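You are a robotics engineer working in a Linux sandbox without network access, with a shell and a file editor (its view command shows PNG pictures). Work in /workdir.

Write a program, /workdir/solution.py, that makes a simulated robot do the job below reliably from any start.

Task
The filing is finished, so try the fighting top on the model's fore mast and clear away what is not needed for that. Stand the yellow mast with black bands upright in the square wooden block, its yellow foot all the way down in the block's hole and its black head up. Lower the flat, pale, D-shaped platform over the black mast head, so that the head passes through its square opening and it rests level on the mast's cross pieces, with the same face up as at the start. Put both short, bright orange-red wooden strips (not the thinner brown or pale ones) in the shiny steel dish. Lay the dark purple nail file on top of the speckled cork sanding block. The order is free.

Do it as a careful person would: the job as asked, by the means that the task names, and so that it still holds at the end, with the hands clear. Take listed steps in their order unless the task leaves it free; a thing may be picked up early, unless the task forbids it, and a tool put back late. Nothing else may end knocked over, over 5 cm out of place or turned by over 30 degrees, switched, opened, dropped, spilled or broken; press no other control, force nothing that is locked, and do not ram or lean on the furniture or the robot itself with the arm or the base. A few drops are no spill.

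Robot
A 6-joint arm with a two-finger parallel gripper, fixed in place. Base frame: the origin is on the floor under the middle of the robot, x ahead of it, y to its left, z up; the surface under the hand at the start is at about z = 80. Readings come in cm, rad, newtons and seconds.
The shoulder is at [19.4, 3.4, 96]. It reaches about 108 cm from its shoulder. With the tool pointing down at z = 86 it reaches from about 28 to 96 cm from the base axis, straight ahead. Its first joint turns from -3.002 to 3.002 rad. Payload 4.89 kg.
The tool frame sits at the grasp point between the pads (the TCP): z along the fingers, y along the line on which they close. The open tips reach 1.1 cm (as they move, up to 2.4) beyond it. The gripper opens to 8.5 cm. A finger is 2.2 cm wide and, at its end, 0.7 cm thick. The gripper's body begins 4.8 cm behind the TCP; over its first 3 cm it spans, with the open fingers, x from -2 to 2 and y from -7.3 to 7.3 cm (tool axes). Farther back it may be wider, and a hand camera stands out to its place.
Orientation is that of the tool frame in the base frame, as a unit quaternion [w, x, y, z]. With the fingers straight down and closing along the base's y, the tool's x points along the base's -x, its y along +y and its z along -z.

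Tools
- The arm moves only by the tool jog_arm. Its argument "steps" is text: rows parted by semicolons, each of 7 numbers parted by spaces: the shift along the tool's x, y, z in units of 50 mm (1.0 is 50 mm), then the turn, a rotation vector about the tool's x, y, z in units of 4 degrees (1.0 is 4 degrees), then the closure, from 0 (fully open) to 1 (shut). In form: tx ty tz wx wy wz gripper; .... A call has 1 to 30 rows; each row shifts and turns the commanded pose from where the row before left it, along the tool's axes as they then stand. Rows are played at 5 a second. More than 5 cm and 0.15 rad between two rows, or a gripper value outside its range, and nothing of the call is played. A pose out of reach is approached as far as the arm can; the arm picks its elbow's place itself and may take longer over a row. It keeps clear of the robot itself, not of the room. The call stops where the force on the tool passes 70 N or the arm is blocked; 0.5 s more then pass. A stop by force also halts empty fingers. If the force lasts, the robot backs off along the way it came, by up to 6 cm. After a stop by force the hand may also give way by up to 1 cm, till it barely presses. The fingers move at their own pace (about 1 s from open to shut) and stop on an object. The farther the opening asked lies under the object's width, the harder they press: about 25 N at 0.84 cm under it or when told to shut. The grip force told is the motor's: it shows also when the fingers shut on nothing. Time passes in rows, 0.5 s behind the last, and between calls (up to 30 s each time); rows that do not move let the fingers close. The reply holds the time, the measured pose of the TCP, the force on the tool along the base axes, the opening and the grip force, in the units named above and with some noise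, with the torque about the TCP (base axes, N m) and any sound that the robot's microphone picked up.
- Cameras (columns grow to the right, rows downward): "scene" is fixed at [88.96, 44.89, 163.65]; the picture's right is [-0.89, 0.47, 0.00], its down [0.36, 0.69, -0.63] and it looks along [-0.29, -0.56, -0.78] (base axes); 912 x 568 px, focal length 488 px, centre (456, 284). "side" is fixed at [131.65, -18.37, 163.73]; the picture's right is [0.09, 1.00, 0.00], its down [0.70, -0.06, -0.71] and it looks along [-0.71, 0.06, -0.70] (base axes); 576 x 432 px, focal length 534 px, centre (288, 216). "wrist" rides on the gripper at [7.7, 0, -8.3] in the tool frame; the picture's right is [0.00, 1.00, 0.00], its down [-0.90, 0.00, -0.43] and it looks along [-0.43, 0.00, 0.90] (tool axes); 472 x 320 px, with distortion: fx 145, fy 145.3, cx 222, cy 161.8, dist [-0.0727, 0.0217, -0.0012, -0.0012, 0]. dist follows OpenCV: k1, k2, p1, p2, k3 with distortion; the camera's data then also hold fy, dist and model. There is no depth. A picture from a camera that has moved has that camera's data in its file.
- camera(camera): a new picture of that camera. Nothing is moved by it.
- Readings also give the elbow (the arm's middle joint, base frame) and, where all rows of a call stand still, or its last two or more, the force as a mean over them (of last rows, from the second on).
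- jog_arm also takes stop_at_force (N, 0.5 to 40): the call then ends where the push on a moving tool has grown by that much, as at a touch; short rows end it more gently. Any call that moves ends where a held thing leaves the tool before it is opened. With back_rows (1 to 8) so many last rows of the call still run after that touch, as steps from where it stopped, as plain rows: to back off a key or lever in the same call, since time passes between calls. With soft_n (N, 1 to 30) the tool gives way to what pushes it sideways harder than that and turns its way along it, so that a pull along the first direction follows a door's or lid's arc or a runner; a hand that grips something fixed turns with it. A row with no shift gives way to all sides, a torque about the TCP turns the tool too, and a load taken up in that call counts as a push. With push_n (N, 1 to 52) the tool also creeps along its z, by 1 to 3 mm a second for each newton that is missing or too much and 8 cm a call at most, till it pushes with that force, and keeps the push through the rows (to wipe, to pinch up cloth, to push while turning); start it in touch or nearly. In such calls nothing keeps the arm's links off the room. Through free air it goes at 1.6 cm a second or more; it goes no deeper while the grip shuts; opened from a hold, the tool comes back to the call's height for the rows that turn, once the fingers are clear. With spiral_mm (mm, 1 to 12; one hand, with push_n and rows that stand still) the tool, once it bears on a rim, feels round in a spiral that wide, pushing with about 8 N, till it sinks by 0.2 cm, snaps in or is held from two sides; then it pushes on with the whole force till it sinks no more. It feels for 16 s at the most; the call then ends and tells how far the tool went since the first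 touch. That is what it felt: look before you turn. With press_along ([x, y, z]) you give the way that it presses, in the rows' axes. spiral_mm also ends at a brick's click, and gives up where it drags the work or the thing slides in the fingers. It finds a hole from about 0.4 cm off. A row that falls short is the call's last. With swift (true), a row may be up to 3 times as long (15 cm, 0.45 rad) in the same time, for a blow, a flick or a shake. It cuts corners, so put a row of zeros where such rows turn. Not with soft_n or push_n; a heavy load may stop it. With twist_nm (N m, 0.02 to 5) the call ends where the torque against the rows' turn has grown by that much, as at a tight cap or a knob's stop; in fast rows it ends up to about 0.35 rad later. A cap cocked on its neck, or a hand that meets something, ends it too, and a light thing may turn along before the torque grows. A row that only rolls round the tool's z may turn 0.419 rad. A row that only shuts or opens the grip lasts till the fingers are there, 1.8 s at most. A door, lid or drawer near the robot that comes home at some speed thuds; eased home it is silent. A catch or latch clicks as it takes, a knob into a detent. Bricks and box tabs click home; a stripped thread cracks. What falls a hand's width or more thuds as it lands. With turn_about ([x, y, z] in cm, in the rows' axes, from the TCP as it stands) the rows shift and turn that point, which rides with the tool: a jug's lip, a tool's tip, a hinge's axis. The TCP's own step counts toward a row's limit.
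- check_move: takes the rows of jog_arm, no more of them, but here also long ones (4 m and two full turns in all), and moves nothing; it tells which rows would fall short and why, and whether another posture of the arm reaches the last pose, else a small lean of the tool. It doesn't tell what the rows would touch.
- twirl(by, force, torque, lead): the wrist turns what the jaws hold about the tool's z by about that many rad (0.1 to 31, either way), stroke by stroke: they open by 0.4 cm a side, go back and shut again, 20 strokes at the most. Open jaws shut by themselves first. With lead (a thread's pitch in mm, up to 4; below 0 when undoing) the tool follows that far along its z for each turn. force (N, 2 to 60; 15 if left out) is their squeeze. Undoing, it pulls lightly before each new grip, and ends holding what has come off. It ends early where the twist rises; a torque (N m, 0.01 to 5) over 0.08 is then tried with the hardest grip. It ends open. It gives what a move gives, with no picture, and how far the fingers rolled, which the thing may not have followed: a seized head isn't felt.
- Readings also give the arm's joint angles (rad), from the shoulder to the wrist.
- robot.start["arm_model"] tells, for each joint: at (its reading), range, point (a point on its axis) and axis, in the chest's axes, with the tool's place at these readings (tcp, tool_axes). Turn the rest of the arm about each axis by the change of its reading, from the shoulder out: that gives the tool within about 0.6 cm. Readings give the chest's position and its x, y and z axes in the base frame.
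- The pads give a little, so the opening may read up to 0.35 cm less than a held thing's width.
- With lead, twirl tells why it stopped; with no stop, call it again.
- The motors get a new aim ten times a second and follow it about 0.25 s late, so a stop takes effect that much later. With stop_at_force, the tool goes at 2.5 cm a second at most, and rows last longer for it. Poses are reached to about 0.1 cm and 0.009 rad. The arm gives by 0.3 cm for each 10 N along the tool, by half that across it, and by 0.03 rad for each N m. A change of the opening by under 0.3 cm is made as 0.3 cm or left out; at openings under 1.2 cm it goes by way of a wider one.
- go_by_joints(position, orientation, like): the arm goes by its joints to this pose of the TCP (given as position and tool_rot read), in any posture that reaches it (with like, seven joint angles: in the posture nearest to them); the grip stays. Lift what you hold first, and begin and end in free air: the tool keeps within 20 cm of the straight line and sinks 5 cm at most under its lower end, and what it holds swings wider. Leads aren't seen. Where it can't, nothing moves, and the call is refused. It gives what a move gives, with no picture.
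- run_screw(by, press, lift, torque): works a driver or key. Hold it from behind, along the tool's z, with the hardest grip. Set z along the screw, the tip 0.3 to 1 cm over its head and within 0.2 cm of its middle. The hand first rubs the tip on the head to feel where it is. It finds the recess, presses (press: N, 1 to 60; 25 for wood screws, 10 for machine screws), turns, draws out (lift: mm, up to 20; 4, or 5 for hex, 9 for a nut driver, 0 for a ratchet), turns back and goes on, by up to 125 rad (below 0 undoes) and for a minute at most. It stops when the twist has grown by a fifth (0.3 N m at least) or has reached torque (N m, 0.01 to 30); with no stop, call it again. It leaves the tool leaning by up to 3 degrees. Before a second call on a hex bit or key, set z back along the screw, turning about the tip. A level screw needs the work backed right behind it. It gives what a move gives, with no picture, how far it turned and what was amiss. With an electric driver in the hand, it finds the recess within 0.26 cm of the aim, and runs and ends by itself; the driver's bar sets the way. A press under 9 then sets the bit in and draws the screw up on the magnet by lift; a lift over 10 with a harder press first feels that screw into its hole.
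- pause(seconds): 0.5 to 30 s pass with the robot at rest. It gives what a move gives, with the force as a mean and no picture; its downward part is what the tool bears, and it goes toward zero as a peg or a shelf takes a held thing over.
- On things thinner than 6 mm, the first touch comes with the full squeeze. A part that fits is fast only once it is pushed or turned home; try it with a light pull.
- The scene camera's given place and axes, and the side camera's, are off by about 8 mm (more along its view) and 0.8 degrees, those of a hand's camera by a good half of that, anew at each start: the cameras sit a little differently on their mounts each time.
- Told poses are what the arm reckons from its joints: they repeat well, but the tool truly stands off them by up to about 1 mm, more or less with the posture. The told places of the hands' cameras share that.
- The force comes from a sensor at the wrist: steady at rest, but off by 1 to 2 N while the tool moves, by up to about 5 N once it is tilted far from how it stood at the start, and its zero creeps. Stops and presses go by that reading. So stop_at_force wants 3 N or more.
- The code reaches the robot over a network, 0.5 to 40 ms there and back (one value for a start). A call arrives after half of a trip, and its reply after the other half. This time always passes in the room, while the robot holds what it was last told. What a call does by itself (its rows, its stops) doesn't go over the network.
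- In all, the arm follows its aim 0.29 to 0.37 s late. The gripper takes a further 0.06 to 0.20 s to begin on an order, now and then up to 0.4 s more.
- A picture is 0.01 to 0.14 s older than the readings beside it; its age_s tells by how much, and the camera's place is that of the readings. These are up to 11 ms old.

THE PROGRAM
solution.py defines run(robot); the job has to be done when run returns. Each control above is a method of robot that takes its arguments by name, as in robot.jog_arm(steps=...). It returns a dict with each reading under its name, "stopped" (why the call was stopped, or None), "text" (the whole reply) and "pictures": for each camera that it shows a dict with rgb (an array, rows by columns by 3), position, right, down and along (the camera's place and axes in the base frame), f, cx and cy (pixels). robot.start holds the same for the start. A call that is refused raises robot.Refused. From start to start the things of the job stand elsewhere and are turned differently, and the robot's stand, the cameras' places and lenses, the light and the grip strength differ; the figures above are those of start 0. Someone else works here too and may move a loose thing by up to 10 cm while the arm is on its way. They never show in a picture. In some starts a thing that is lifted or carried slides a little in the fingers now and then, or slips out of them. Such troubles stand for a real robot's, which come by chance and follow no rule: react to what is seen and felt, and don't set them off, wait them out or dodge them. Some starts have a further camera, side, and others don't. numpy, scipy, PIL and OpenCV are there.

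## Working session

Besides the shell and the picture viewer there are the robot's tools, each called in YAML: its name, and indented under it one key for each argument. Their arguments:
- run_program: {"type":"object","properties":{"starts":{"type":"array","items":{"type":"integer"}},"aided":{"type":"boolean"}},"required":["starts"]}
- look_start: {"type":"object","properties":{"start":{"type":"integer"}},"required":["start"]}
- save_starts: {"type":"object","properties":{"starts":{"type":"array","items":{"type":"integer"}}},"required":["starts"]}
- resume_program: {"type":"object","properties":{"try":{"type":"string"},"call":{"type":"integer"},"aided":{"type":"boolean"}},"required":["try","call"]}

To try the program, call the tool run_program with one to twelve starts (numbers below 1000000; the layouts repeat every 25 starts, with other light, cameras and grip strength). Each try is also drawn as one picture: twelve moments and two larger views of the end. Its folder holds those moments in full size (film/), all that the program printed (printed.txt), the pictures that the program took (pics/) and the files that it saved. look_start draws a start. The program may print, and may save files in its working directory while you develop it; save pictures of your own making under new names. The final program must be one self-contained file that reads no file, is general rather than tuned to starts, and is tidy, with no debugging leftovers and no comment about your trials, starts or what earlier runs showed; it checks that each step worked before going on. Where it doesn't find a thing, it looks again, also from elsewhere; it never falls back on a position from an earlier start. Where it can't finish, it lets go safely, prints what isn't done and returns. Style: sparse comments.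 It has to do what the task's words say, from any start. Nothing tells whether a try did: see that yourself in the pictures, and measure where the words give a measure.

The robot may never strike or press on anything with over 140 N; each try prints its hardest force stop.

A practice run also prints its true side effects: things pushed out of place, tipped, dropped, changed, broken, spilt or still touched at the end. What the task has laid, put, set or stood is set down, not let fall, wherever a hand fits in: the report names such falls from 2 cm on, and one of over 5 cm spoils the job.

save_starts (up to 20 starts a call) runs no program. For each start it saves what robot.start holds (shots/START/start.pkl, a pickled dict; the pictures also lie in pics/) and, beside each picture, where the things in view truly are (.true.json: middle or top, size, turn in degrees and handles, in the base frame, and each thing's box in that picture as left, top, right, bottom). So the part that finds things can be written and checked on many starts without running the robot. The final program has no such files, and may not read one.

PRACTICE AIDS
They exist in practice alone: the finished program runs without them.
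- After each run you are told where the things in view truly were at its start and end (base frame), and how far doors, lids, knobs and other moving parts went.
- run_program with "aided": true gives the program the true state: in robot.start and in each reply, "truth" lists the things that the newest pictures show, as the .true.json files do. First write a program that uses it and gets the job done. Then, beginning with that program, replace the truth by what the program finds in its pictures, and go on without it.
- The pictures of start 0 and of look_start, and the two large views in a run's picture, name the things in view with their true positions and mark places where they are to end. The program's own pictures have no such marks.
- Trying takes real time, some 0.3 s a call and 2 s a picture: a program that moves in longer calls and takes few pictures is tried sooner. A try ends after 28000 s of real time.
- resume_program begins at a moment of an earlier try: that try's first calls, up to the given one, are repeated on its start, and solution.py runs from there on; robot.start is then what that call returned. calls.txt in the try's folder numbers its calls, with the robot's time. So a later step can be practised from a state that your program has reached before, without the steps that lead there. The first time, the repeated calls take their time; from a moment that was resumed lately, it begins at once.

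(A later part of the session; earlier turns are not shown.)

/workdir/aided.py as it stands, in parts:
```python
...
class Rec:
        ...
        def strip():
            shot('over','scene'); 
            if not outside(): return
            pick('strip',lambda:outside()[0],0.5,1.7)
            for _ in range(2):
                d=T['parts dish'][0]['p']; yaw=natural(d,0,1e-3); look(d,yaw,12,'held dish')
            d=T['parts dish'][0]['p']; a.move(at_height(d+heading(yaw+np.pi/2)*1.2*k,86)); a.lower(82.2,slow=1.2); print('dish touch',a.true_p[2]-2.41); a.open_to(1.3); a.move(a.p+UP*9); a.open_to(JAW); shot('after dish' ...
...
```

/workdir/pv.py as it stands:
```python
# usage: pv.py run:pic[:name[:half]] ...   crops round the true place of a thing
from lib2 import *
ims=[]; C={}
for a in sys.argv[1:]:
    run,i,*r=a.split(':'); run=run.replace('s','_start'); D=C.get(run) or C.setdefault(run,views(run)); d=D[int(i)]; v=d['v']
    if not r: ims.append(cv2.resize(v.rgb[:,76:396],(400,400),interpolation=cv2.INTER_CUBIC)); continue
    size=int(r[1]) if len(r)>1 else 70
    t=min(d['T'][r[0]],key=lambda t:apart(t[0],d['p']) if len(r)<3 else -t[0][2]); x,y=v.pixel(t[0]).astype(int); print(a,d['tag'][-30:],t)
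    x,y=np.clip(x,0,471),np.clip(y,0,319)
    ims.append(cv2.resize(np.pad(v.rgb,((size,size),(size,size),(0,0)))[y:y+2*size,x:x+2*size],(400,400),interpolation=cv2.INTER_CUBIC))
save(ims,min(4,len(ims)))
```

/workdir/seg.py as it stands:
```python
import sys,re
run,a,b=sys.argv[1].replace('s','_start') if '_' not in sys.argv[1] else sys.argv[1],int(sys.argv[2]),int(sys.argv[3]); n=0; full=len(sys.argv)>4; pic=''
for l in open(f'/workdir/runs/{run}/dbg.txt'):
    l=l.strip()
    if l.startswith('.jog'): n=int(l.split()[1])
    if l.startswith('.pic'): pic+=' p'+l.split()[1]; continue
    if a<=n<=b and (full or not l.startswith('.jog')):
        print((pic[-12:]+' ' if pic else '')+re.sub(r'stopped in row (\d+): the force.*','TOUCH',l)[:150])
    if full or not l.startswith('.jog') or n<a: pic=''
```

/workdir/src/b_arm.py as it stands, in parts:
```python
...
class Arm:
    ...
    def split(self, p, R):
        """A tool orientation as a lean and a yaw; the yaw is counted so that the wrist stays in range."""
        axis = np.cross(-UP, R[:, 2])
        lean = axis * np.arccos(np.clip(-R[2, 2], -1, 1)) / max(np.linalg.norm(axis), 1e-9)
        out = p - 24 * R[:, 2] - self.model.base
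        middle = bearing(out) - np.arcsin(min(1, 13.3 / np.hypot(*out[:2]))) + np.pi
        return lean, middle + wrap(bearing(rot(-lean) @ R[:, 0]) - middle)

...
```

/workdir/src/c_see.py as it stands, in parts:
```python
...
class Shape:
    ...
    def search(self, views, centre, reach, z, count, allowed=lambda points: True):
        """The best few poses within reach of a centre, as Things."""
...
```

run_program:
  starts: [62,50,51,54,55,57,58,64]
  aided: true

```text
start 62: the program ran to its end; ended at 597 s after 349 calls; force stops 0; side effects: none; picture: runs/031_start62/film.png
truly, at the start (base frame, cm): fore mast middle [61.7, -4.8, 81.8], turned 45.0 degrees; mast block socket top [42.4, -28.3, 80.8], turned -135.0 degrees; fighting top middle [77.2, -26.9, 80.5], turned 34.0 degrees; mast crosstrees top [55.0, -11.5, 82.6], turned 45.0 degrees; notched trestletree middle [66.5, -48.9, 80.5], turned 119.0 degrees; parts dish top [21.0, -51.1, 81.0], turned -144.0 degrees; notched trestletree middle [74.4, -45.7, 80.5], turned 178.0 degrees; nail file middle [80.0, -23.5, 80.5], turned -57.0 degrees; sanding block middle [89.6, 12.8, 81.5], turned 160.0 degrees; mast holding block middle [42.4, -28.3, 82.1], turned -135.0 degrees; steel parts dish middle [21.0, -51.1, 81.5], turned -144.0 degrees; cotton rag middle [38.3, -59.3, 80.1], its own corners [[36.8, -50.1, 80.1], [36.8, -50.2, 80.3], [47.2, -61.0, 80.2], [47.2, -60.8, 80.1]], 52% lying open; drill switch middle [48.4, -70.0, 97.7], turned to -12.0 degrees (shut -12.0, open 12.0); empty zip bag middle [69.1, -36.5, 80.4], its own corners [[72.8, -29.6, 80.4], [60.7, -35.3, 80.4], [64.6, -43.7, 80.4], [76.8, -37.9, 80.4]], 100% lying open; walnut batten middle [69.2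, -28.5, 80.4], turned -174.0 degrees; drill quill middle [49.5, -73.5, 95.1], slid to -0.0 (shut 0.0, open 3.0)
truly, at the end (base frame, cm): fore mast middle [42.5, -28.3, 95.5], turned -135.0 degrees; mast block socket top [42.4, -28.3, 80.8], turned -135.0 degrees; fighting top middle [42.5, -28.2, 105.2], turned 44.0 degrees; mast crosstrees top [42.5, -28.3, 105.0], turned -135.0 degrees; notched trestletree middle [22.1, -50.8, 81.1], turned 110.0 degrees; parts dish top [21.1, -51.2, 81.0], turned -147.0 degrees; notched trestletree middle [19.9, -51.9, 81.1], turned 107.0 degrees; nail file middle [90.0, 12.5, 83.2], turned -21.0 degrees; sanding block middle [89.6, 12.8, 81.5], turned 160.0 degrees; mast holding block middle [42.4, -28.3, 82.1], turned -135.0 degrees; walnut batten middle [69.2, -28.5, 80.4], turned -174.0 degrees; empty zip bag middle [69.1, -36.5, 80.4], its own corners [[72.8, -29.6, 80.4], [60.7, -35.3, 80.4], [64.6, -43.7, 80.4], [76.8, -37.9, 80.4]], 100% lying open; drill switch middle [48.4, -70.0, 97.7], turned to -12.0 degrees (shut -12.0, open 12.0)
truly, parts that move: drill switch turns from -12 (shut) to 12 (open) degrees: -12 at the start, -12 to -12 on the way, -12 at the end; drill quill slides from 0 (shut) to 30 (open) mm: -0 at the start, -0 to -0 on the way, -0 at the end; drill feed lever turns from 0 (shut) to 60 (open) degrees: -0 at the start, -0 to -0 on the way, -0 at the end; drill chuck turns from 0 (shut) to 360 (open) degrees: 0 at the start, 0 to 0 on the way, 0 at the end; serving lay shaft turns from 0 (shut) to 360 (open) degrees: -0 at the start, -0 to -0 on the way, -0 at the end; serving bobbin slides from 0 (shut) to 130 (open) mm: 0 at the start, 0 to 0 on the way, 0 at the end; serving crank turns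 from 0 (shut) to 360 (open) degrees: -0 at the start, -0 to -0 on the way, -0 at the end; sanding disc turns from 0 (shut) to 360 (open) degrees: 0 at the start, 0 to 0 on the way, 0 at the end
Done.

start 50: the program ran to its end; ended at 422 s after 230 calls; force stops 0; side effects: none; picture: runs/031_start50/film.png
truly, at the start (base frame, cm): fore mast middle [61.7, -4.8, 81.8], turned 45.0 degrees; mast block socket top [42.4, -28.3, 80.8], turned -135.0 degrees; fighting top middle [77.9, -46.0, 80.5], turned -72.0 degrees; mast crosstrees top [55.0, -11.5, 82.6], turned 45.0 degrees; notched trestletree middle [59.5, -48.6, 80.5], turned 111.0 degrees; parts dish top [24.3, -40.9, 81.0], turned -16.0 degrees; notched trestletree middle [64.4, -47.5, 80.5], turned -95.0 degrees; nail file middle [80.0, -23.5, 80.5], turned -57.0 degrees; sanding block middle [86.6, 16.2, 81.5], turned 33.0 degrees; drill switch middle [48.4, -70.0, 97.7], turned to -12.0 degrees (shut -12.0, open 12.0); drill feed lever middle [45.4, -76.2, 102.1], turned to -0.0 degrees (shut 0.0, open 60.0); steel parts dish middle [24.3, -40.9, 81.5], turned -16.0 degrees; cotton rag middle [38.3, -59.3, 80.1], its own corners [[36.8, -50.1, 80.1], [36.8, -50.2, 80.3], [47.2, -61.0, 80.2], [47.2, -60.8, 80.1]], 52% lying open; drill quill middle [49.5, -73.5, 95.1], slid to -0.0 (shut 0.0, open 3.0); drill chuck middle [49.5, -73.5, 89.9], turned to 0.0 degrees (shut 0.0, open 360.0); mast holding block middle [42.4, -28.3, 82.1], turned -135.0 degrees
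truly, at the end (base frame, cm): fore mast middle [42.4, -28.3, 95.5], turned -135.0 degrees; mast block socket top [42.4, -28.3, 80.8], turned -135.0 degrees; fighting top middle [42.2, -28.2, 105.2], turned 42.0 degrees; mast crosstrees top [42.4, -28.3, 105.0], turned -135.0 degrees; notched trestletree middle [23.1, -41.4, 81.1], turned 110.0 degrees; parts dish top [24.3, -40.9, 81.0], turned -16.0 degrees; notched trestletree middle [25.3, -40.4, 81.1], turned -70.0 degrees; nail file middle [86.3, 16.9, 83.2], turned 31.0 degrees; sanding block middle [86.0, 17.2, 81.5], turned 34.0 degrees; mast holding block middle [42.4, -28.3, 82.1], turned -135.0 degrees; steel parts dish middle [24.3, -40.9, 81.5], turned -16.0 degrees; walnut batten middle [69.2, -28.5, 80.4], turned -174.0 degrees; empty zip bag middle [69.1, -36.5, 80.4], its own corners [[72.8, -29.6, 80.4], [60.7, -35.3, 80.4], [64.6, -43.7, 80.4], [76.8, -37.9, 80.4]], 100% lying open; drill switch middle [48.4, -70.0, 97.7], turned to -12.0 degrees (shut -12.0, open 12.0)
truly, parts that move: drill switch turns from -12 (shut) to 12 (open) degrees: -12 at the start, -12 to -12 on the way, -12 at the end; drill feed lever turns from 0 (shut) to 60 (open) degrees: -0 at the start, -0 to -0 on the way, -0 at the end; drill quill slides from 0 (shut) to 30 (open) mm: -0 at the start, -0 to -0 on the way, -0 at the end; drill chuck turns from 0 (shut) to 360 (open) degrees: 0 at the start, 0 to 0 on the way, 0 at the end; serving bobbin slides from 0 (shut) to 130 (open) mm: 0 at the start, 0 to 0 on the way, 0 at the end; vice knob turns from 0 (shut) to 2160 (open) degrees: 0 at the start, 0 to 0 on the way, 0 at the end; sanding disc turns from 0 (shut) to 360 (open) degrees: 0 at the start, 0 to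 0 on the way, 0 at the end; vice jaw slides from 0 (shut) to 18 (open) mm: 0 at the start, 0 to 0 on the way, 0 at the end
Done.

start 51: the program ran to its end; ended at 348 s after 189 calls; force stops 0; side effects: none; picture: runs/031_start51/film.png
truly, at the start (base frame, cm): fore mast middle [61.7, -4.8, 81.8], turned 45.0 degrees; mast block socket top [42.4, -28.3, 80.8], turned -135.0 degrees; fighting top middle [76.2, -27.1, 80.5], turned -131.0 degrees; mast crosstrees top [55.0, -11.5, 82.6], turned 45.0 degrees; notched trestletree middle [77.4, -44.6, 80.5], turned 80.0 degrees; parts dish top [15.0, -41.7, 81.0], turned 88.0 degrees; notched trestletree middle [79.7, -34.2, 80.5], turned 122.0 degrees; nail file middle [79.9, -23.5, 80.5], turned -57.0 degrees; sanding block middle [80.6, 8.3, 81.5], turned -65.0 degrees; pin vice middle [78.6, -16.3, 81.0], turned -67.0 degrees; glue tube middle [81.6, -17.1, 80.7], turned 174.0 degrees; mast holding block middle [42.4, -28.3, 82.1], turned -135.0 degrees; walnut batten middle [69.2, -28.5, 80.4], turned -174.0 degrees; marker cap middle [87.1, -12.6, 80.7], turned 111.0 degrees; steel rule middle [87.0, -13.5, 80.3], turned 106.0 degrees; black bottle cap middle [82.3, -22.2, 80.7], turned -135.0 degrees
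truly, at the end (base frame, cm): fore mast middle [42.4, -28.3, 95.5], turned -135.0 degrees; fighting top middle [42.2, -28.2, 105.2], turned -135.0 degrees; mast crosstrees top [42.4, -28.3, 105.0], turned -135.0 degrees; notched trestletree middle [16.1, -41.5, 81.1], turned 100.0 degrees; parts dish top [15.0, -41.7, 81.0], turned 89.0 degrees; notched trestletree middle [13.7, -40.9, 81.1], turned 101.0 degrees; nail file middle [80.1, 8.4, 83.2], turned -64.0 degrees; sanding block middle [80.6, 8.3, 81.5], turned -65.0 degrees; mast holding block middle [42.4, -28.3, 82.1], turned -135.0 degrees; empty zip bag middle [68.6, -37.3, 80.4], its own corners [[72.3, -30.3, 80.4], [60.2, -36.3, 80.4], [64.4, -44.6, 80.4], [76.4, -38.6, 80.4]], 100% lying open; walnut batten middle [69.2, -28.5, 80.4], turned -174.0 degrees; drill switch middle [48.4, -70.0, 97.7], turned to -12.0 degrees (shut -12.0, open 12.0)
truly, parts that move: drill switch turns from -12 (shut) to 12 (open) degrees: -12 at the start, -12 to -12 on the way, -12 at the end; drill feed lever turns from 0 (shut) to 60 (open) degrees: -0 at the start, -0 to -0 on the way, -0 at the end; drill quill slides from 0 (shut) to 30 (open) mm: -0 at the start, -0 to -0 on the way, -0 at the end; drill chuck turns from 0 (shut) to 360 (open) degrees: 0 at the start, 0 to 0 on the way, 0 at the end; serving bobbin slides from 0 (shut) to 130 (open) mm: 0 at the start, 0 to 0 on the way, 0 at the end; serving lay shaft turns from 0 (shut) to 360 (open) degrees: -0 at the start, -0 to -0 on the way, -0 at the end
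Done.

start 54: the program ran to its end; ended at 916 s after 518 calls; force stops 0; side effects: none; picture: runs/031_start54/film.png
truly, at the start (base frame, cm): fore mast middle [58.1, -1.3, 81.8], turned 45.0 degrees; mast block socket top [38.9, -24.7, 80.8], turned -135.0 degrees; fighting top middle [72.7, -23.5, 80.5], turned -131.0 degrees; mast crosstrees top [51.4, -7.9, 82.6], turned 45.0 degrees; notched trestletree middle [57.5, -53.2, 80.5], turned 83.0 degrees; parts dish top [23.6, -25.9, 81.0], turned -47.0 degrees; notched trestletree middle [79.8, -36.5, 80.5], turned 101.0 degrees; nail file middle [76.4, -20.0, 80.5], turned -57.0 degrees; sanding block middle [83.0, 10.5, 81.5], turned 47.0 degrees; mast holding block middle [38.9, -24.7, 82.1], turned -135.0 degrees; steel parts dish middle [23.6, -25.9, 81.5], turned -47.0 degrees; cotton rag middle [34.8, -55.7, 80.1], its own corners [[33.3, -46.5, 80.1], [33.2, -46.7, 80.3], [43.6, -57.5, 80.2], [43.7, -57.3, 80.1]], 52% lying open; drill switch middle [44.8, -66.5, 97.7], turned to -12.0 degrees (shut -12.0, open 12.0); empty zip bag middle [65.5, -32.9, 80.4], its own corners [[69.3, -26.0, 80.4], [57.1, -31.8, 80.4], [61.1, -40.1, 80.4], [73.2, -34.4, 80.4]], 100% lying open; walnut batten middle [65.7, -25.0, 80.4], turned -174.0 degrees; drill feed lever middle [41.9, -72.6, 102.1], turned to -0.0 degrees (shut 0.0, open 60.0)
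truly, at the end (base frame, cm): fore mast middle [38.9, -24.7, 95.5], turned -135.0 degrees; mast block socket top [38.9, -24.8, 80.8], turned -135.0 degrees; fighting top middle [38.9, -24.6, 105.2], turned 45.0 degrees; mast crosstrees top [38.9, -24.7, 105.0], turned -135.0 degrees; notched trestletree middle [22.6, -26.3, 81.2], turned 120.0 degrees; parts dish top [23.6, -25.9, 81.0], turned -47.0 degrees; notched trestletree middle [24.6, -25.3, 81.1], turned 120.0 degrees; nail file middle [83.1, 11.0, 83.2], turned 45.0 degrees; sanding block middle [83.0, 10.5, 81.5], turned 47.0 degrees; mast holding block middle [38.9, -24.8, 82.1], turned -135.0 degrees; steel parts dish middle [23.6, -25.9, 81.5], turned -47.0 degrees; walnut batten middle [65.7, -25.0, 80.4], turned -174.0 degrees; empty zip bag middle [65.5, -32.9, 80.4], its own corners [[69.3, -26.0, 80.4], [57.1, -31.8, 80.4], [61.1, -40.1, 80.4], [73.2, -34.4, 80.4]], 100% lying open; drill switch middle [44.8, -66.5, 97.7], turned to -12.0 degrees (shut -12.0, open 12.0)
truly, parts that move: drill switch turns from -12 (shut) to 12 (open) degrees: -12 at the start, -12 to -12 on the way, -12 at the end; drill feed lever turns from 0 (shut) to 60 (open) degrees: -0 at the start, -0 to -0 on the way, -0 at the end; drill quill slides from 0 (shut) to 30 (open) mm: -0 at the start, -0 to -0 on the way, -0 at the end; drill chuck turns from 0 (shut) to 360 (open) degrees: 0 at the start, 0 to 0 on the way, 0 at the end; sander switch turns from -12 (shut) to 12 (open) degrees: -12 at the start, -12 to -12 on the way, -12 at the end
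Done.

start 55: the program ran to its end; ended at 357 s after 194 calls; force stops 0; side effects: none; picture: runs/031_start55/film.png
truly, at the start (base frame, cm): fore mast middle [68.7, -4.8, 81.8], turned 45.0 degrees; mast block socket top [49.5, -28.3, 80.8], turned -135.0 degrees; fighting top middle [83.3, -27.1, 80.5], turned -131.0 degrees; mast crosstrees top [62.1, -11.5, 82.6], turned 45.0 degrees; notched trestletree middle [71.8, -52.2, 80.5], turned -84.0 degrees; parts dish top [27.6, -35.6, 81.0], turned 56.0 degrees; notched trestletree middle [71.1, -26.7, 80.5], turned 82.0 degrees; nail file middle [87.0, -23.5, 80.5], turned -57.0 degrees; sanding block middle [80.7, 20.0, 81.5], turned -139.0 degrees; steel parts dish middle [27.6, -35.6, 81.5], turned 56.0 degrees; cotton rag middle [45.4, -59.3, 80.1], its own corners [[43.9, -50.1, 80.1], [43.8, -50.2, 80.3], [54.2, -61.0, 80.2], [54.3, -60.9, 80.1]], 52% lying open; drill switch middle [55.4, -70.0, 97.7], turned to -12.0 degrees (shut -12.0, open 12.0); drill feed lever middle [52.5, -76.2, 102.1], turned to -0.0 degrees (shut 0.0, open 60.0); mast holding block middle [49.5, -28.3, 82.1], turned -135.0 degrees; fore yard middle [20.8, -76.0, 80.4], turned -134.0 degrees
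truly, at the end (base frame, cm): fore mast middle [49.5, -28.3, 95.5], turned -135.0 degrees; mast block socket top [49.5, -28.3, 80.8], turned -135.0 degrees; fighting top middle [49.3, -28.3, 105.2], turned 45.0 degrees; mast crosstrees top [49.5, -28.3, 105.0], turned -135.0 degrees; notched trestletree middle [28.4, -34.9, 81.1], turned -60.0 degrees; parts dish top [27.6, -35.6, 81.0], turned 56.0 degrees; notched trestletree middle [26.4, -36.2, 81.1], turned 120.0 degrees; nail file middle [81.2, 20.4, 83.2], turned 40.0 degrees; sanding block middle [80.7, 20.0, 81.5], turned -139.0 degrees; mast holding block middle [49.5, -28.3, 82.1], turned -135.0 degrees; walnut batten middle [76.3, -28.5, 80.4], turned -174.0 degrees; empty zip bag middle [76.1, -36.5, 80.4], its own corners [[79.9, -29.6, 80.4], [67.7, -35.3, 80.4], [71.7, -43.7, 80.4], [83.8, -37.9, 80.4]], 100% lying open; drill switch middle [55.4, -70.0, 97.7], turned to -12.0 degrees (shut -12.0, open 12.0); steel parts dish middle [27.6, -35.6, 81.5], turned 56.0 degrees
truly, parts that move: drill switch turns from -12 (shut) to 12 (open) degrees: -12 at the start, -12 to -12 on the way, -12 at the end; drill feed lever turns from 0 (shut) to 60 (open) degrees: -0 at the start, -0 to -0 on the way, -0 at the end; drill quill slides from 0 (shut) to 30 (open) mm: -0 at the start, -0 to -0 on the way, -0 at the end; drill chuck turns from 0 (shut) to 360 (open) degrees: 0 at the start, 0 to 0 on the way, 0 at the end; serving bobbin slides from 0 (shut) to 130 (open) mm: 0 at the start, 0 to 0 on the way, 0 at the end
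Done.

start 57: the program ran to its end; ended at 359 s after 197 calls; force stops 0; side effects: none; picture: runs/031_start57/film.png
truly, at the start (base frame, cm): fore mast middle [61.7, -4.8, 81.8], turned 45.0 degrees; mast block socket top [42.4, -28.3, 80.8], turned -135.0 degrees; fighting top middle [80.9, -45.4, 80.5], turned -130.0 degrees; mast crosstrees top [55.0, -11.5, 82.6], turned 45.0 degrees; notched trestletree middle [53.5, -48.8, 80.5], turned -138.0 degrees; parts dish top [15.2, -45.6, 81.0], turned 97.0 degrees; notched trestletree middle [70.2, -50.6, 80.5], turned 25.0 degrees; nail file middle [79.9, -23.5, 80.5], turned -57.0 degrees; sanding block middle [74.4, 13.4, 81.5], turned -163.0 degrees; steel parts dish middle [15.2, -45.6, 81.5], turned 97.0 degrees; cotton rag middle [38.3, -59.3, 80.1], its own corners [[36.8, -50.1, 80.1], [36.8, -50.2, 80.3], [47.2, -61.0, 80.2], [47.2, -60.9, 80.1]], 52% lying open; serving bobbin middle [23.3, -79.9, 84.0], slid to 0.0 (shut 0.0, open 13.0); fore yard middle [13.8, -76.0, 80.4], turned -134.0 degrees; drill switch middle [48.4, -70.0, 97.7], turned to -12.0 degrees (shut -12.0, open 12.0); drill feed lever middle [45.4, -76.2, 102.1], turned to -0.0 degrees (shut 0.0, open 60.0); serving lay shaft middle [19.0, -84.2, 84.0], turned to -0.0 degrees (shut 0.0, open 360.0)
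truly, at the end (base frame, cm): fore mast middle [42.4, -28.3, 95.5], turned -135.0 degrees; mast block socket top [42.4, -28.3, 80.8], turned -135.0 degrees; fighting top middle [42.4, -28.2, 105.2], turned -135.0 degrees; mast crosstrees top [42.4, -28.3, 105.0], turned -135.0 degrees; notched trestletree middle [16.6, -45.4, 81.1], turned 100.0 degrees; parts dish top [15.2, -45.6, 81.0], turned 97.0 degrees; notched trestletree middle [14.2, -46.0, 81.1], turned -80.0 degrees; nail file middle [74.7, 13.7, 83.2], turned 17.0 degrees; sanding block middle [74.4, 13.4, 81.5], turned -163.0 degrees; mast holding block middle [42.4, -28.3, 82.1], turned -135.0 degrees; walnut batten middle [69.2, -28.5, 80.4], turned -174.0 degrees; empty zip bag middle [69.1, -36.5, 80.4], its own corners [[72.8, -29.6, 80.4], [60.7, -35.3, 80.4], [64.6, -43.7, 80.4], [76.8, -37.9, 80.4]], 100% lying open; drill switch middle [48.4, -70.0, 97.7], turned to -12.0 degrees (shut -12.0, open 12.0)
truly, parts that move: serving bobbin slides from 0 (shut) to 130 (open) mm: 0 at the start, 0 to 0 on the way, 0 at the end; drill switch turns from -12 (shut) to 12 (open) degrees: -12 at the start, -12 to -12 on the way, -12 at the end; drill feed lever turns from 0 (shut) to 60 (open) degrees: -0 at the start, -0 to -0 on the way, -0 at the end; serving lay shaft turns from 0 (shut) to 360 (open) degrees: -0 at the start, -0 to -0 on the way, -0 at the end; drill quill slides from 0 (shut) to 30 (open) mm: -0 at the start, -0 to -0 on the way, -0 at the end; drill chuck turns from 0 (shut) to 360 (open) degrees: 0 at the start, 0 to 0 on the way, 0 at the end; serving crank turns from 0 (shut) to 360 (open) degrees: -0 at the start, -0 to -0 on the way, -0 at the end
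Done.

start 58: the program ran to its end; ended at 439 s after 255 calls; force stops 0; side effects: none; picture: runs/031_start58/film.png
truly, at the start (base frame, cm): fore mast middle [61.7, -4.8, 81.8], turned 45.0 degrees; mast block socket top [42.4, -28.3, 80.8], turned -135.0 degrees; fighting top middle [76.2, -27.1, 80.5], turned -131.0 degrees; mast crosstrees top [55.0, -11.5, 82.6], turned 45.0 degrees; notched trestletree middle [70.2, -54.4, 80.5], turned 175.0 degrees; parts dish top [17.8, -56.4, 81.0], turned -110.0 degrees; notched trestletree middle [82.0, -41.3, 80.5], turned -151.0 degrees; nail file middle [80.0, -23.5, 80.5], turned -57.0 degrees; sanding block middle [80.3, 19.8, 81.5], turned 173.0 degrees; pin vice middle [78.6, -16.3, 81.0], turned -67.0 degrees; glue tube cap middle [81.8, -15.2, 81.0], turned 174.0 degrees; glue tube middle [81.6, -17.1, 80.7], turned 174.0 degrees; marker cap middle [87.1, -12.6, 80.7], turned 111.0 degrees; steel rule middle [87.0, -13.4, 80.3], turned 106.0 degrees; walnut batten middle [69.2, -28.5, 80.4], turned -174.0 degrees; mast holding block middle [42.4, -28.3, 82.1], turned -135.0 degrees
truly, at the end (base frame, cm): fore mast middle [42.4, -28.3, 95.5], turned -135.0 degrees; mast block socket top [42.4, -28.3, 80.8], turned -135.0 degrees; fighting top middle [42.3, -28.4, 105.2], turned -134.0 degrees; mast crosstrees top [42.4, -28.3, 105.0], turned -135.0 degrees; notched trestletree middle [19.0, -56.3, 81.1], turned 100.0 degrees; parts dish top [17.8, -56.4, 81.0], turned -110.0 degrees; notched trestletree middle [16.4, -56.4, 81.1], turned 100.0 degrees; nail file middle [80.7, 19.7, 83.2], turned -7.0 degrees; sanding block middle [80.3, 19.8, 81.5], turned 173.0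 degrees; mast holding block middle [42.4, -28.3, 82.1], turned -135.0 degrees; walnut batten middle [69.2, -28.5, 80.4], turned -174.0 degrees; empty zip bag middle [69.1, -36.5, 80.4], its own corners [[72.8, -29.6, 80.4], [60.7, -35.3, 80.4], [64.6, -43.7, 80.4], [76.8, -37.9, 80.4]], 100% lying open; drill switch middle [48.4, -70.0, 97.7], turned to -12.0 degrees (shut -12.0, open 12.0)
truly, parts that move: drill switch turns from -12 (shut) to 12 (open) degrees: -12 at the start, -12 to -12 on the way, -12 at the end; drill quill slides from 0 (shut) to 30 (open) mm: -0 at the start, -0 to -0 on the way, -0 at the end; drill feed lever turns from 0 (shut) to 60 (open) degrees: -0 at the start, -0 to -0 on the way, -0 at the end; drill chuck turns from 0 (shut) to 360 (open) degrees: 0 at the start, 0 to 0 on the way, 0 at the end; serving lay shaft turns from 0 (shut) to 360 (open) degrees: -0 at the start, -0 to -0 on the way, -0 at the end; serving crank turns from 0 (shut) to 360 (open) degrees: -0 at the start, -0 to -0 on the way, -0 at the end; serving bobbin slides from 0 (shut) to 130 (open) mm: 0 at the start, 0 to 0 on the way, 0 at the end; sanding disc turns from 0 (shut) to 360 (open) degrees: 0 at the start, 0 to 0 on the way, 0 at the end
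Done.

start 64: the program ran to its end; ended at 845 s after 475 calls; force stops 0; side effects: fighting top was dropped, not set down; picture: runs/031_start64/film.png
truly, at the start (base frame, cm): fore mast middle [58.1, -1.3, 81.8], turned 45.0 degrees; mast block socket top [38.9, -24.7, 80.8], turned -135.0 degrees; fighting top middle [74.8, -43.3, 80.5], turned -70.0 degrees; mast crosstrees top [51.4, -8.0, 82.6], turned 45.0 degrees; notched trestletree middle [58.8, -48.2, 80.5], turned -42.0 degrees; parts dish top [18.5, -49.2, 81.0], turned 16.0 degrees; notched trestletree middle [70.9, -24.0, 80.5], turned 125.0 degrees; nail file middle [76.4, -20.0, 80.5], turned -57.0 degrees; sanding block middle [77.8, 8.5, 81.5], turned 1.0 degrees; drill feed lever middle [41.9, -72.6, 102.1], turned to -0.0 degrees (shut 0.0, open 60.0); drill switch middle [44.8, -66.5, 97.7], turned to -12.0 degrees (shut -12.0, open 12.0); steel parts dish middle [18.5, -49.2, 81.5], turned 16.0 degrees; drill quill middle [46.0, -70.0, 95.1], slid to -0.0 (shut 0.0, open 3.0); cotton rag middle [34.8, -55.7, 80.1], its own corners [[33.3, -46.5, 80.1], [33.2, -46.7, 80.3], [43.6, -57.5, 80.2], [43.7, -57.3, 80.1]], 52% lying open; serving bobbin middle [19.8, -76.4, 84.0], slid to 0.0 (shut 0.0, open 13.0); drill chuck middle [46.0, -70.0, 89.9], turned to 0.0 degrees (shut 0.0, open 360.0)
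truly, at the end (base frame, cm): fore mast middle [38.8, -24.8, 95.5], turned -135.0 degrees; mast block socket top [38.8, -24.8, 80.8], turned -135.0 degrees; fighting top middle [38.0, -25.5, 105.2], turned -139.0 degrees; mast crosstrees top [38.8, -24.8, 105.0], turned -135.0 degrees; notched trestletree middle [19.3, -48.5, 81.1], turned -60.0 degrees; parts dish top [18.5, -49.2, 81.0], turned 16.0 degrees; notched trestletree middle [17.6, -49.8, 81.1], turned 130.0 degrees; nail file middle [77.5, 8.2, 83.2], turned 1.0 degrees; sanding block middle [77.8, 8.5, 81.5], turned 1.0 degrees; mast holding block middle [38.8, -24.8, 82.1], turned -135.0 degrees; walnut batten middle [65.7, -25.0, 80.4], turned -174.0 degrees; drill switch middle [44.8, -66.5, 97.7], turned to -12.0 degrees (shut -12.0, open 12.0); empty zip bag middle [65.5, -32.9, 80.4], its own corners [[69.3, -26.0, 80.4], [57.1, -31.8, 80.4], [61.1, -40.2, 80.4], [73.2, -34.4, 80.4]], 100% lying open
truly, parts that move: drill feed lever turns from 0 (shut) to 60 (open) degrees: -0 at the start, -0 to -0 on the way, -0 at the end; drill switch turns from -12 (shut) to 12 (open) degrees: -12 at the start, -12 to -12 on the way, -12 at the end; drill quill slides from 0 (shut) to 30 (open) mm: -0 at the start, -0 to -0 on the way, -0 at the end; serving bobbin slides from 0 (shut) to 130 (open) mm: 0 at the start, 0 to 0 on the way, 0 at the end; drill chuck turns from 0 (shut) to 360 (open) degrees: 0 at the start, 0 to 0 on the way, 0 at the end; serving lay shaft turns from 0 (shut) to 360 (open) degrees: -0 at the start, -0 to -0 on the way, -0 at the end; serving crank turns from 0 (shut) to 360 (open) degrees: -0 at the start, -0 to -0 on the way, -0 at the end
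Done.
```

```bash
cd /workdir && N=30 python3 notable.py 031 | cut -c1-150; for f in runs/031*/dbg.txt; do echo $f $(grep "MOVED top" $f | tail -1) $(grep "rim_tint" $f | awk '{print $3}' | tr '\n' ' '); done
```

```text
031_start50 END t 421.8 calls 230 cpu 23 cal 0.011 probes 1 park 1 Fmax 4 low {}
     #56 [grip strip] !! clear_strip Dropped it slipped out of the fingers
     #60 [grip strip] ~MOVED strip [ 50.1 -44.6  80.5] -85.0 180
     #82 [set_down #75] ~MOVED strip [ 25.3 -40.4  81.1] -70.0 180
     #99 ~held file err [ 0.01 -0.04  0.45] tilt 5 yaw 31.0
     #103 [set_down #100] !! set_down Dropped it slipped out of the fingers
     #107 [lay_file #106] ~MOVED file [85.1 18.3 83.2] 38.0 0
     #107 [lay_file #106] ~MOVED cork [86.  17.2 81.5] 34.0 0
     #146 [park #146] > park  #146 t269
     #204 ~held top err [ 0.53  0.02 -0.04] tilt 0 yaw 42.0
031_start51 END t 348.2 calls 189 cpu 21 cal 0.010 probes 3 park 0 Fmax 4 low {'confcork': 0.71}
     #48 [grip strip] !! confirm Trouble the orange strip is not where it was
031_start54 END t 915.8 calls 518 cpu 30 cal 0.009 probes 19 park 3 Fmax 4 low {'inspdish': 0.74, 'confpale': 0.62, 'insptop': 0.68, 'conftop': 0.58}
     #46 [sweep #41] = inspect strip None
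     #60 [grip strip] !! clear_strip Dropped it slipped out of the fingers
     #64 [grip strip] ~MOVED strip [ 32.5 -33.7  80.2] 113.0 90
     #86 [set_down #79] ~MOVED strip [ 22.6 -26.3  81.2] 120.0 90
     #241 [grip top] !! fit_top Dropped it slipped out of the fingers
     #244 [put_back #244] > put_back  #244 t410
     #246 [put_back #244] ~MOVED top [ 53.  -20.   80.2] -120.0 180
     #280 [park #280] > park  #280 t476
     #282 [park #280] !! park Dropped it slipped out of the fingers
     #285 [put_back #285] > put_back  #285 t492
     #287 [put_back #285] ~MOVED top [58.1 -0.1 80.2] -168.0 180
     #320 [park #320] > park  #320 t557
     #345 [put_back #345] > put_back  #345 t605
     #369 [grip top] !! fit_top Dropped it slipped out of the fingers
     #372 [put_back #372] > put_back  #372 t654
     #374 [put_back #372] ~MOVED top [ 38.1 -10.1  80.2] 134.0 180
     #407 [grip top] !! pick Dropped it slipped out of the fingers
     #410 [put_back #410] > put_back  #410 t721
     #412 [put_back #410] ~MOVED top [ 38.9 -11.   80.2] 133.0 180
     #443 [park #443] > park  #443 t784
     #468 [put_back #468] > put_back  #468 t829
031_start55 END t 357.4 calls 194 cpu 21 cal 0.011 probes 1 park 1 Fmax 4 low {'confcork': 0.64}
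     #46 [sweep #41] = inspect strip None
     #109 [park #109] > park  #109 t205
031_start57 END t 359.2 calls 197 cpu 21 cal 0.013 probes 3 park 1 Fmax 6 low {'confcork': 0.69}
     #46 [sweep #41] = inspect strip None
     #109 [park #109] > park  #109 t209
031_start58 END t 439.1 calls 255 cpu 27 cal 0.011 probes 1 park 0 Fmax 5 low {}
     #32 [grip strip] !! clear_strip Dropped it slipped out of the fingers
     #58 [set_down #51] ~MOVED strip [ 16.4 -56.4  81.1] 100.0 0
     #62 [sweep #59] !! inspect Blocked no room for the arm
     #64 [sweep #59] = inspect strip None
     #76 [sweep #65] = inspect strip None
     #78 [sweep #65] !! inspect Blocked no room for the arm
     #78 [sweep #65] !! inspect Blocked no room for the arm
     #174 ~held mast err [ 0.39 -0.04 -0.47] tilt 3 yaw -135.0
     #202 [grip top] !! fit_top Dropped it slipped out of the fingers
     #205 [put_back #205] > put_back  #205 t357
     #207 [put_back #205] ~MOVED top [ 64.2 -11.4  80.2] 178.0 0
031_start62 END t 596.8 calls 349 cpu 24 cal 0.009 probes 32 park 0 Fmax 6 low {'confcork': 0.73}
     #31 [grip strip] !! pick Dropped it slipped out of the fingers
     #35 [grip strip] ~MOVED strip [ 74.4 -44.7  80.5] 179.0 180
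     #57 [set_down #50] ~MOVED strip [ 19.9 -51.9  81.1] 107.0 180
     #129 ~held mast err [-0.45  0.02  0.13] tilt 3 yaw -134.0
     #144 [seat_mast #143] !! seat_mast Trouble the mast sticks in the mouth of the hole
     #256 [put_back #256] > put_back  #256 t426
     #262 [put_back #256] !! stand_mast Trouble the mast's foot did not find the hole
     #308 [fit_top #305] = inspect top None
031_start64 END t 844.6 calls 475 cpu 30 cal 0.012 probes 2 park 2 Fmax 23 low {'conftop': 0.58}
     #46 [sweep #41] = inspect strip None
     #113 ~held mast err [-1.02 -0.01  1.07] tilt 10 yaw -136.0
     #116 ~held mast err [-0.93  0.02  1.04] tilt 10 yaw -136.0
     #143 [grip top] !! confirm Trouble the platform is not where it was
     #163 [grip top] !! fit_top Dropped it slipped out of the fingers
     #166 [put_back #166] > put_back  #166 t303
     #168 [put_back #166] ~MOVED top [ 50.9 -35.7  80.5] -122.0 0
     #191 [grip top] !! fit_top Dropped it slipped out of the fingers
     #194 [put_back #194] > put_back  #194 t345
     #196 [put_back #194] ~MOVED top [ 42.1 -38.6  80.5] 10.0 180
     #231 [park #231] > park  #231 t412
     #257 [put_back #257] > put_back  #257 t461
     #281 [grip top] !! fit_top Dropped it slipped out of the fingers
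     #284 [put_back #284] > put_back  #284 t510
     #286 [put_back #284] ~MOVED top [55.5 -5.3 80.2] 39.0 0
     #309 [grip top] !! fit_top Dropped it slipped out of the fingers
     #312 [put_back #312] > put_back  #312 t557
     #314 [put_back #312] ~MOVED top [55.9 -2.9 80.2] 105.0 0
     #337 [grip top] !! fit_top Dropped it slipped out of the fingers
     #340 [put_back #340] > put_back  #340 t603
     #342 [put_back #340] ~MOVED top [ 28.8 -31.8  80.2] -148.0 180
     #378 [park #378] > park  #378 t673
     #379 [park #378] !! park Dropped it slipped out of the fingers
     #382 [put_back #382] > put_back  #382 t682
     #384 [put_back #382] ~MOVED top [ 16.9 -23.2  80.1] 83.0 3
     #390 [put_back #382] = inspect top None
     #410 F23 grip top
     #410 [grip top] !! grip Trouble the arm was stopped (None)
     #412 [put_back #412] > put_back  #412 t733
     #446 F13 grip top
runs/031_start50/dbg.txt ~MOVED top [ 42.2 -28.2 105.2] 42.0 0
runs/031_start51/dbg.txt ~MOVED top [ 42.2 -28.2 105.2] -135.0 0
runs/031_start54/dbg.txt ~MOVED top [ 38.9 -24.6 105.2] 45.0 0 -0.003 -0.002 -0.002 -0.013 -0.008 -0.012 0.021 0.023 0.019 -0.014 -0.011 -0.009 -0.012 -0.011 -0.008 0.027 0.024 0.016
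runs/031_start55/dbg.txt ~MOVED top [ 49.3 -28.3 105.2] 45.0 0
runs/031_start57/dbg.txt ~MOVED top [ 42.4 -28.2 105.2] -135.0 0
runs/031_start58/dbg.txt ~MOVED top [ 42.3 -28.4 105.2] -134.0 0 0.021 0.024 0.019
runs/031_start62/dbg.txt ~MOVED top [ 42.5 -28.2 105.2] 44.0 0
runs/031_start64/dbg.txt ~MOVED top [ 38. -25.5 105.2] -139.0 2 0.018 0.007 0.008 -0.017 -0.010 -0.015 0.027 0.025 0.023 0.022 0.022 0.018 0.019 0.023 0.023 -0.012 -0.012 -0.014 0.006 0.010
```

```bash
cd /workdir && cat > slips.py <<'E'
import glob,re,sys
for pat in sys.argv[1:]:
  for f in sorted(glob.glob(f'/workdir/runs/{pat}*/dbg.txt')):
    L=[l.strip() for l in open(f)]
    if any(l.startswith('PLAN') for l in L): continue
    for i,l in enumerate(L):
        if l.startswith('> grip top'):
            g=[m for m in L[:i] if m.startswith('= choose_grasp')][-1]; g=re.search(r'\[(.*?)\]',g).group(1).split()
            J=[]; res='?'; held=False
            for m in L[i+1:]:
                if m.startswith('.jog'):
                    x=re.match(r'.jog (\d+) (\d+) (\S*) t (\S+) \[(.*?)\] F \[(.*?)\] w (\S+)(.*)',m); w=float(x.group(7))
                    if not held and w<float(g[4])-0.5: held=True
                    if held: J.append((int(x.group(1)),int(x.group(2)),float(x.group(4)),eval('['+x.group(5)+']'),w,x.group(8),eval('['+x.group(6)+']')))
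                    if held and w>J[0][4]+0.5: res='ok'; break
                if m.startswith('!!'): res=m[3:40]; break
            if J:
                row=re.search(r'row (\d+)',J[-1][5])
                print(f.split('/')[-2][:3]+'s'+f.split('start')[1].split('/')[0],'#%d'%J[0][0],'g',g[2],g[3],'z%.2f'%J[0][3][2],'Fz',J[0][6][2],'w',J[0][4],'t%.0f'%(J[-1][2]-J[0][2]),res[:22],'' if res=='ok' else (len(J)-1,J[-1][1],row and row.group(1),J[-1][3],[j[4] for j in J[1:]]))
E
python3 slips.py 030 031
```

```text
030s52 #145 g 0. 5.7 z82.23 Fz 2.4 w 5.63 t19 ok 
030s53 #142 g 0. 5.7 z82.30 Fz 3.8 w 5.62 t18 ok 
030s56 #144 g 0. 5.7 z82.23 Fz 1.7 w 5.64 t18 ok 
030s59 #146 g 0. 5.7 z82.40 Fz 2.6 w 5.63 t18 ok 
030s60 #108 g 0. 5.7 z82.29 Fz 2.2 w 5.64 t12 ok 
030s60 #189 g 0. 5.7 z82.29 Fz 4.2 w 5.64 t16 ok 
030s61 #106 g 0. 5.7 z82.29 Fz 2.7 w 5.63 t10 ok 
030s61 #167 g 0. 5.7 z82.00 Fz 3.1 w 5.63 t18 ok 
030s62 #179 g 0. 7.4 z82.79 Fz 24.3 w 3.44 t0 grip Trouble the arm w (0, 2, None, [78.0, -26.3, 82.79], [])
030s62 #195 g 0. 5.7 z82.15 Fz 2.4 w 5.62 t6 fit_top Dropped it sli (3, 20, '7', [62.92, -12.24, 110.74], [5.62, 5.62, 0.89])
030s62 #221 g 0.35 7.4 z81.92 Fz 3.5 w 7.36 t16 ok 
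030s63 #166 g 0. 5.7 z82.36 Fz 2.4 w 5.63 t12 set_down Dropped it sl (5, 22, '10', [35.89, -29.05, 112.12], [5.63, 5.63, 5.63, 5.63, 1.89])
030s63 #186 g 0. 5.7 z106.79 Fz 3.2 w 5.7 t7 ok 
031s50 #145 g 0. 5.7 z82.29 Fz 4.0 w 5.64 t12 ok 
031s50 #201 g -0.3 5.7 z82.24 Fz 3.8 w 5.64 t21 ok 
031s51 #160 g 0. 5.7 z82.31 Fz 2.4 w 5.68 t19 ok 
031s54 #238 g 0. 5.7 z82.34 Fz 3.0 w 5.64 t6 fit_top Dropped it sli (3, 20, '10', [58.68, -9.54, 116.72], [5.64, 5.64, 1.65])
031s54 #279 g 0.7 5.7 z82.24 Fz 4.2 w 5.64 t12 park Dropped it slippe (3, 30, '18', [56.16, -5.54, 91.51], [5.64, 5.64, 3.36])
031s54 #319 g -0.3 5.7 z82.26 Fz 3.4 w 5.64 t14 ok 
031s54 #338 g 1.05 5.7 z82.05 Fz 0.0 w 5.64 t13 ok 
031s54 #367 g 0. 5.7 z82.04 Fz 3.4 w 5.67 t5 fit_top Dropped it sli (2, 24, '17', [47.09, -10.87, 116.71], [5.67, 0.81])
031s54 #406 g 0. 5.7 z82.01 Fz 3.4 w 5.64 t1 pick Dropped it slippe (1, 2, '2', [37.96, -9.99, 84.88], [3.6])
031s54 #442 g 0. 5.7 z82.02 Fz 3.3 w 5.64 t12 ok 
031s54 #461 g 1.05 5.7 z82.05 Fz -1.1 w 5.64 t13 ok 
031s54 #490 g 0. 5.7 z82.03 Fz 3.8 w 5.64 t16 ok 
031s55 #108 g 0. 5.7 z82.32 Fz 3.4 w 5.64 t10 ok 
031s55 #164 g -0.3 5.7 z82.22 Fz 1.4 w 5.64 t22 ok 
031s57 #108 g 0. 5.7 z82.30 Fz 4.4 w 5.64 t10 ok 
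031s57 #169 g 0. 5.7 z82.30 Fz 4.4 w 5.68 t16 ok 
031s58 #199 g 0. 5.7 z82.33 Fz 4.0 w 5.63 t6 fit_top Dropped it sli (3, 20, '6', [63.33, -13.6, 106.97], [5.63, 5.63, 1.68])
031s58 #227 g 0. 5.7 z82.02 Fz 4.9 w 5.63 t16 ok 
031s62 #320 g 0. 7.4 z81.87 Fz 6.2 w 7.4 t18 ok 
031s64 #161 g 0. 5.7 z82.31 Fz 2.5 w 5.63 t6 fit_top Dropped it sli (2, 25, '19', [49.44, -32.1, 116.62], [5.63, 0.0])
031s64 #189 g 0.35 5.7 z82.56 Fz 3.1 w 5.63 t3 fit_top Dropped it sli (2, 20, '7', [50.5, -35.5, 102.37], [5.63, 0.0])
031s64 #230 g 0.35 5.7 z82.54 Fz 3.3 w 5.63 t16 ok 
031s64 #250 g 1.05 5.7 z81.97 Fz -0.2 w 5.63 t12 ok 
031s64 #279 g 0. 5.7 z81.99 Fz 2.7 w 5.63 t5 fit_top Dropped it sli (2, 22, '14', [51.71, -9.92, 116.67], [5.63, 0.72])
031s64 #307 g 0. 5.7 z82.00 Fz 3.2 w 5.63 t4 fit_top Dropped it sli (2, 22, '11', [55.54, -5.64, 115.32], [5.63, 1.4])
031s64 #335 g 0.35 5.7 z82.24 Fz 2.7 w 5.63 t7 fit_top Dropped it sli (2, 25, '25', [38.17, -24.51, 116.1], [5.63, 1.4])
031s64 #377 g 0. 7.4 z81.56 Fz 3.1 w 7.4 t6 park Dropped it slippe (2, 30, '19', [35.83, -25.03, 116.75], [7.4, 0.85])
031s64 #409 g 0. 5.7 z82.71 Fz 5.6 w 0.0 t1 grip Trouble the arm w (1, 2, None, [17.02, -23.82, 82.63], [0.0])
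031s64 #446 g 0. 5.7 z81.96 Fz 13.1 w 5.63 t25 ok 
```

```bash
cd /workdir && python3 seg.py 031s64 384 475 | cut -c1-150 | head -70; sed -n '160,165p' runs/031_start64/calls.txt | cut -c1-300
```

```text
 p97 ~MOVED top [ 16.9 -23.2  80.1] 83.0 3
 p98 = top_on_mast  None
 p99 = find_head  [ 38.86 -24.83 109.8 ] 0.0 s0.96 ERR [-0.04 -0.13] -45.0
 p100 = inspect top None
> sweep  #391 t693
= sweep  ()
= leads top [ 29. -32.] 0.83 | [35.  1.] 0.40 | [55. 21.] 0.32 | [ 86. -16.] 0.30 | [ 28. -71.] 0.30
 p101 p102 = inspect top ([ 16.92 -23.36  80.2 ] 82.2 s0.77 ERR [-0.15 -0.04] -0.8, )
= rim_tint  0.006
 p103 = rim_tint  0.010
 p104 > pick top #399 t709
= choose_grasp top Grasp[0.   1.57 0.   5.7  6.8  0.  ]
> grip top #399 t709
 p105 = confirm top [ 16.99 -23.4   80.2 ] 82.6 s0.86 ERR [-0.18 -0.11] -0.4
!! grip Trouble the arm was stopped (None)
~LAG [0.96 0.25]
~LAG [0.97 0.23]
> put_back  #412 t733
 p106 ~MOVED top [ 16.9 -22.7  80.1] 82.0 3
= inspect dish ([ 18.52 -49.39  82.9 ] 0.0 s0.83 ERR [ 0.02 -0.19] -16.0, )
= count_strips  2
= strips_cleared  True
 p107 = file_laid  True
 p108 p109 = top_on_mast  None
 p110 = find_head  [ 38.83 -24.82 109.8 ] 0.0 s0.96 ERR [-0.07 -0.12] -45.0
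= mast_stands  True
= top_fitted  False
> fit_top  #428 t761
 p111 p112 = top_on_mast  None
 p113 = find_head  [ 38.83 -24.86 109.8 ] 0.0 s0.96 ERR [-0.07 -0.16] -45.0
 p114 = inspect top ([ 16.96 -22.88  80.2 ] 81.6 s0.75 ERR [-0.17 -0.08] -0.4, )
> pick top #437 t771
= choose_grasp top Grasp[0.   4.71 0.   5.7  6.8  0.  ]
> grip top #437 t771
 p115 = confirm top [ 16.96 -22.85  80.2 ] 80.9 s0.58 ERR [-0.13 -0.08] -1.1
 p116 ~held top err [-0.04 -0.01  0.14] tilt 3 yaw -135.0
> set_down  #450 t801
= fit_top  False
 p117 ~MOVED top [ 38.  -25.5 105.2] -139.0 2
= top_on_mast  [ 38.11 -25.58 105.2 ] 220.0 s0.76
= top_fitted  True
 p118 = inspect dish ([ 18.52 -49.36  82.9 ] 0.0 s0.81 ERR [ 0.02 -0.16] -16.0, )
= count_strips  2
= strips_cleared  True
 p119 = file_laid  True
 p120 = top_on_mast  [ 38.08 -25.58 105.2 ] 220.0 s0.75
= mast_stands  True
 p121 = top_on_mast  [ 38.08 -25.58 105.2 ] 220.0 s0.76
= top_fitted  True
END t 844.6 calls 475 cpu 30
160 290.1 s jog_arm
161 292.4 s jog_arm
162 293.5 s jog_arm
163 298.2 s jog_arm
164 299.9 s jog_arm
165 301.6 s jog_arm
```

```bash
cd /workdir && python3 seg.py 031s64 443 458 f | cut -c1-190; python3 seg.py 031s64 376 382 f | cut -c1-190; grep -h "~held top" runs/03[01]*/dbg.txt | awk '{$1=$1};1' | cut -c10-70 | tr '\n' ';'; python3 -W ignore pv.py 031s64:105:top:90 031s64:115:top:90 031s64:116 031s64:117:top:50
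```

```text
.jog 443 2  t 782.9 [16.97, -22.89, 84.11] F [-0.2, -0.8, 1.1] w 6.84
.jog 444 6 4.0 t 784.8 [16.96, -22.91, 82.22] F [0.6, -1.0, 0.8] w 6.84
.jog 445 16 3.0 t 788.7 [16.99, -22.91, 81.69] F [0.3, -0.5, 2.6] w 6.84
.jog 446 2  t 790.9 [16.97, -23.03, 81.96] F [-2.3, -0.9, 13.1] w 5.63
.jog 447 2  t 792.0 [17.01, -22.83, 84.59] F [0.4, -0.6, 0.2] w 5.63
.jog 448 30  t 798.8 [35.72, -24.63, 116.57] F [-0.2, -0.7, 0.5] w 5.63
.jog 449 6  t 800.7 [38.85, -24.94, 115.6] F [0.2, -1.0, 0.9] w 5.63
 p116 ~held top err [-0.04 -0.01  0.14] tilt 3 yaw -135.0
> set_down  #450 t801
.jog 451 2  t 801.8 [38.85, -24.95, 115.61] F [0.2, -1.2, 0.8] w 5.63
.jog 452 22 4.0 t 806.9 [38.82, -24.87, 107.42] F [0.5, -0.5, 1.0] w 5.63
.jog 453 16 3.0 t 808.5 [38.78, -24.93, 107.51] F [-0.4, -2.4, 8.7] w 3.89 TOUCH
.jog 454 1  t 811.1 [38.84, -24.88, 107.7] F [0.9, -0.9, 0.3] w 4.75
.jog 455 6  t 813.0 [38.79, -24.85, 115.41] F [0.7, -1.3, 0.3] w 4.75
.jog 456 2  t 814.1 [38.82, -24.92, 117.42] F [0.7, -0.7, 0.6] w 4.75
= fit_top  False
.jog 457 1  t 815.6 [38.82, -24.92, 117.42] F [0.8, -0.8, 0.6] w 8.51
.jog 458 1  t 816.5 [38.82, -24.92, 117.42] F [0.6, -1.0, 0.7] w 8.51
.jog 376 2  t 669.9 [28.09, -32.47, 81.38] F [0.6, -0.9, 0.6] w 8.21
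.jog 377 2  t 671.6 [28.11, -32.49, 81.56] F [0.4, -0.2, 3.1] w 7.4
.jog 378 2  t 672.6 [28.12, -32.5, 84.4] F [0.3, -0.8, 0.1] w 7.4
> turn_top_over  #378 t673
> park  #378 t673
.jog 379 30  t 677.9 [35.83, -25.03, 116.75] F [0.0, -1.1, 0.6] w 0.85 stopped in row 19: the held thing left the tool; the commanded pose is
~SOUND ['heard: thud']
!! park Dropped it slipped out of the fingers
.jog 380 1  t 680.0 [35.83, -25.05, 116.75] F [0.1, -1.0, 0.4] w 8.28
.jog 381 5  t 681.6 [35.84, -25.06, 120.79] F [0.7, -0.8, -0.2] w 8.28
.jog 382 1  t 682.5 [35.84, -25.05, 120.78] F [0.7, -0.9, -0.1] w 8.28
= top_fitted  False
> fit_top  #382 t682
> put_back  #382 t682
 err [ 0.05 -0.02 0.09] tilt 0 yaw -135.0; err [-0.06 0.01 0.07] tilt 0 yaw -135.0; err [0.06 0. 0.01] tilt 0 yaw -135.0; err [-0.02 -0.05 0.08] tilt 0 yaw -134.0; err [-0.05 -0.02 0.01] tilt 0 yaw -135.0; err [0.18 0.03 0.03] tilt 0 yaw -135.0; err [0. 0.06 0.19] tilt 178 yaw 44.0; err [ 0.19 -0.02 0.17] tilt 0 yaw -134.0; err [ 0.53 0.02 -0.04] tilt 0 yaw 42.0; err [0.1 0.03 0.04] tilt 0 yaw -135.0; err [0. 0.02 0.16] tilt 0 yaw 45.0; err [ 0.19 -0.01 0.09] tilt 0 yaw 45.0; err [ 0.09 -0.01 0.02] tilt 0 yaw -135.0; err [0.21 0.02 0.14] tilt 0 yaw -134.0; err [ 0.1 0.07 -0.09] tilt 2 yaw 44.0; err [-0.04 -0.01 0.14] tilt 3 yaw -135.0;031s64:105:top:90 /pick top/grip top/confirm top (array([ 16.9, -23.2,  80.1]), np.float64(1.4486232791552935), 3)
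031s64:115:top:90 /pick top/grip top/confirm top (array([ 16.9, -22.7,  80.1]), np.float64(1.4311699866353502), 3)
031s64:117:top:50 top_fitted/top_on_mast (array([ 38. , -25.5, 105.2]), np.float64(-2.426007660272118), 2)
```

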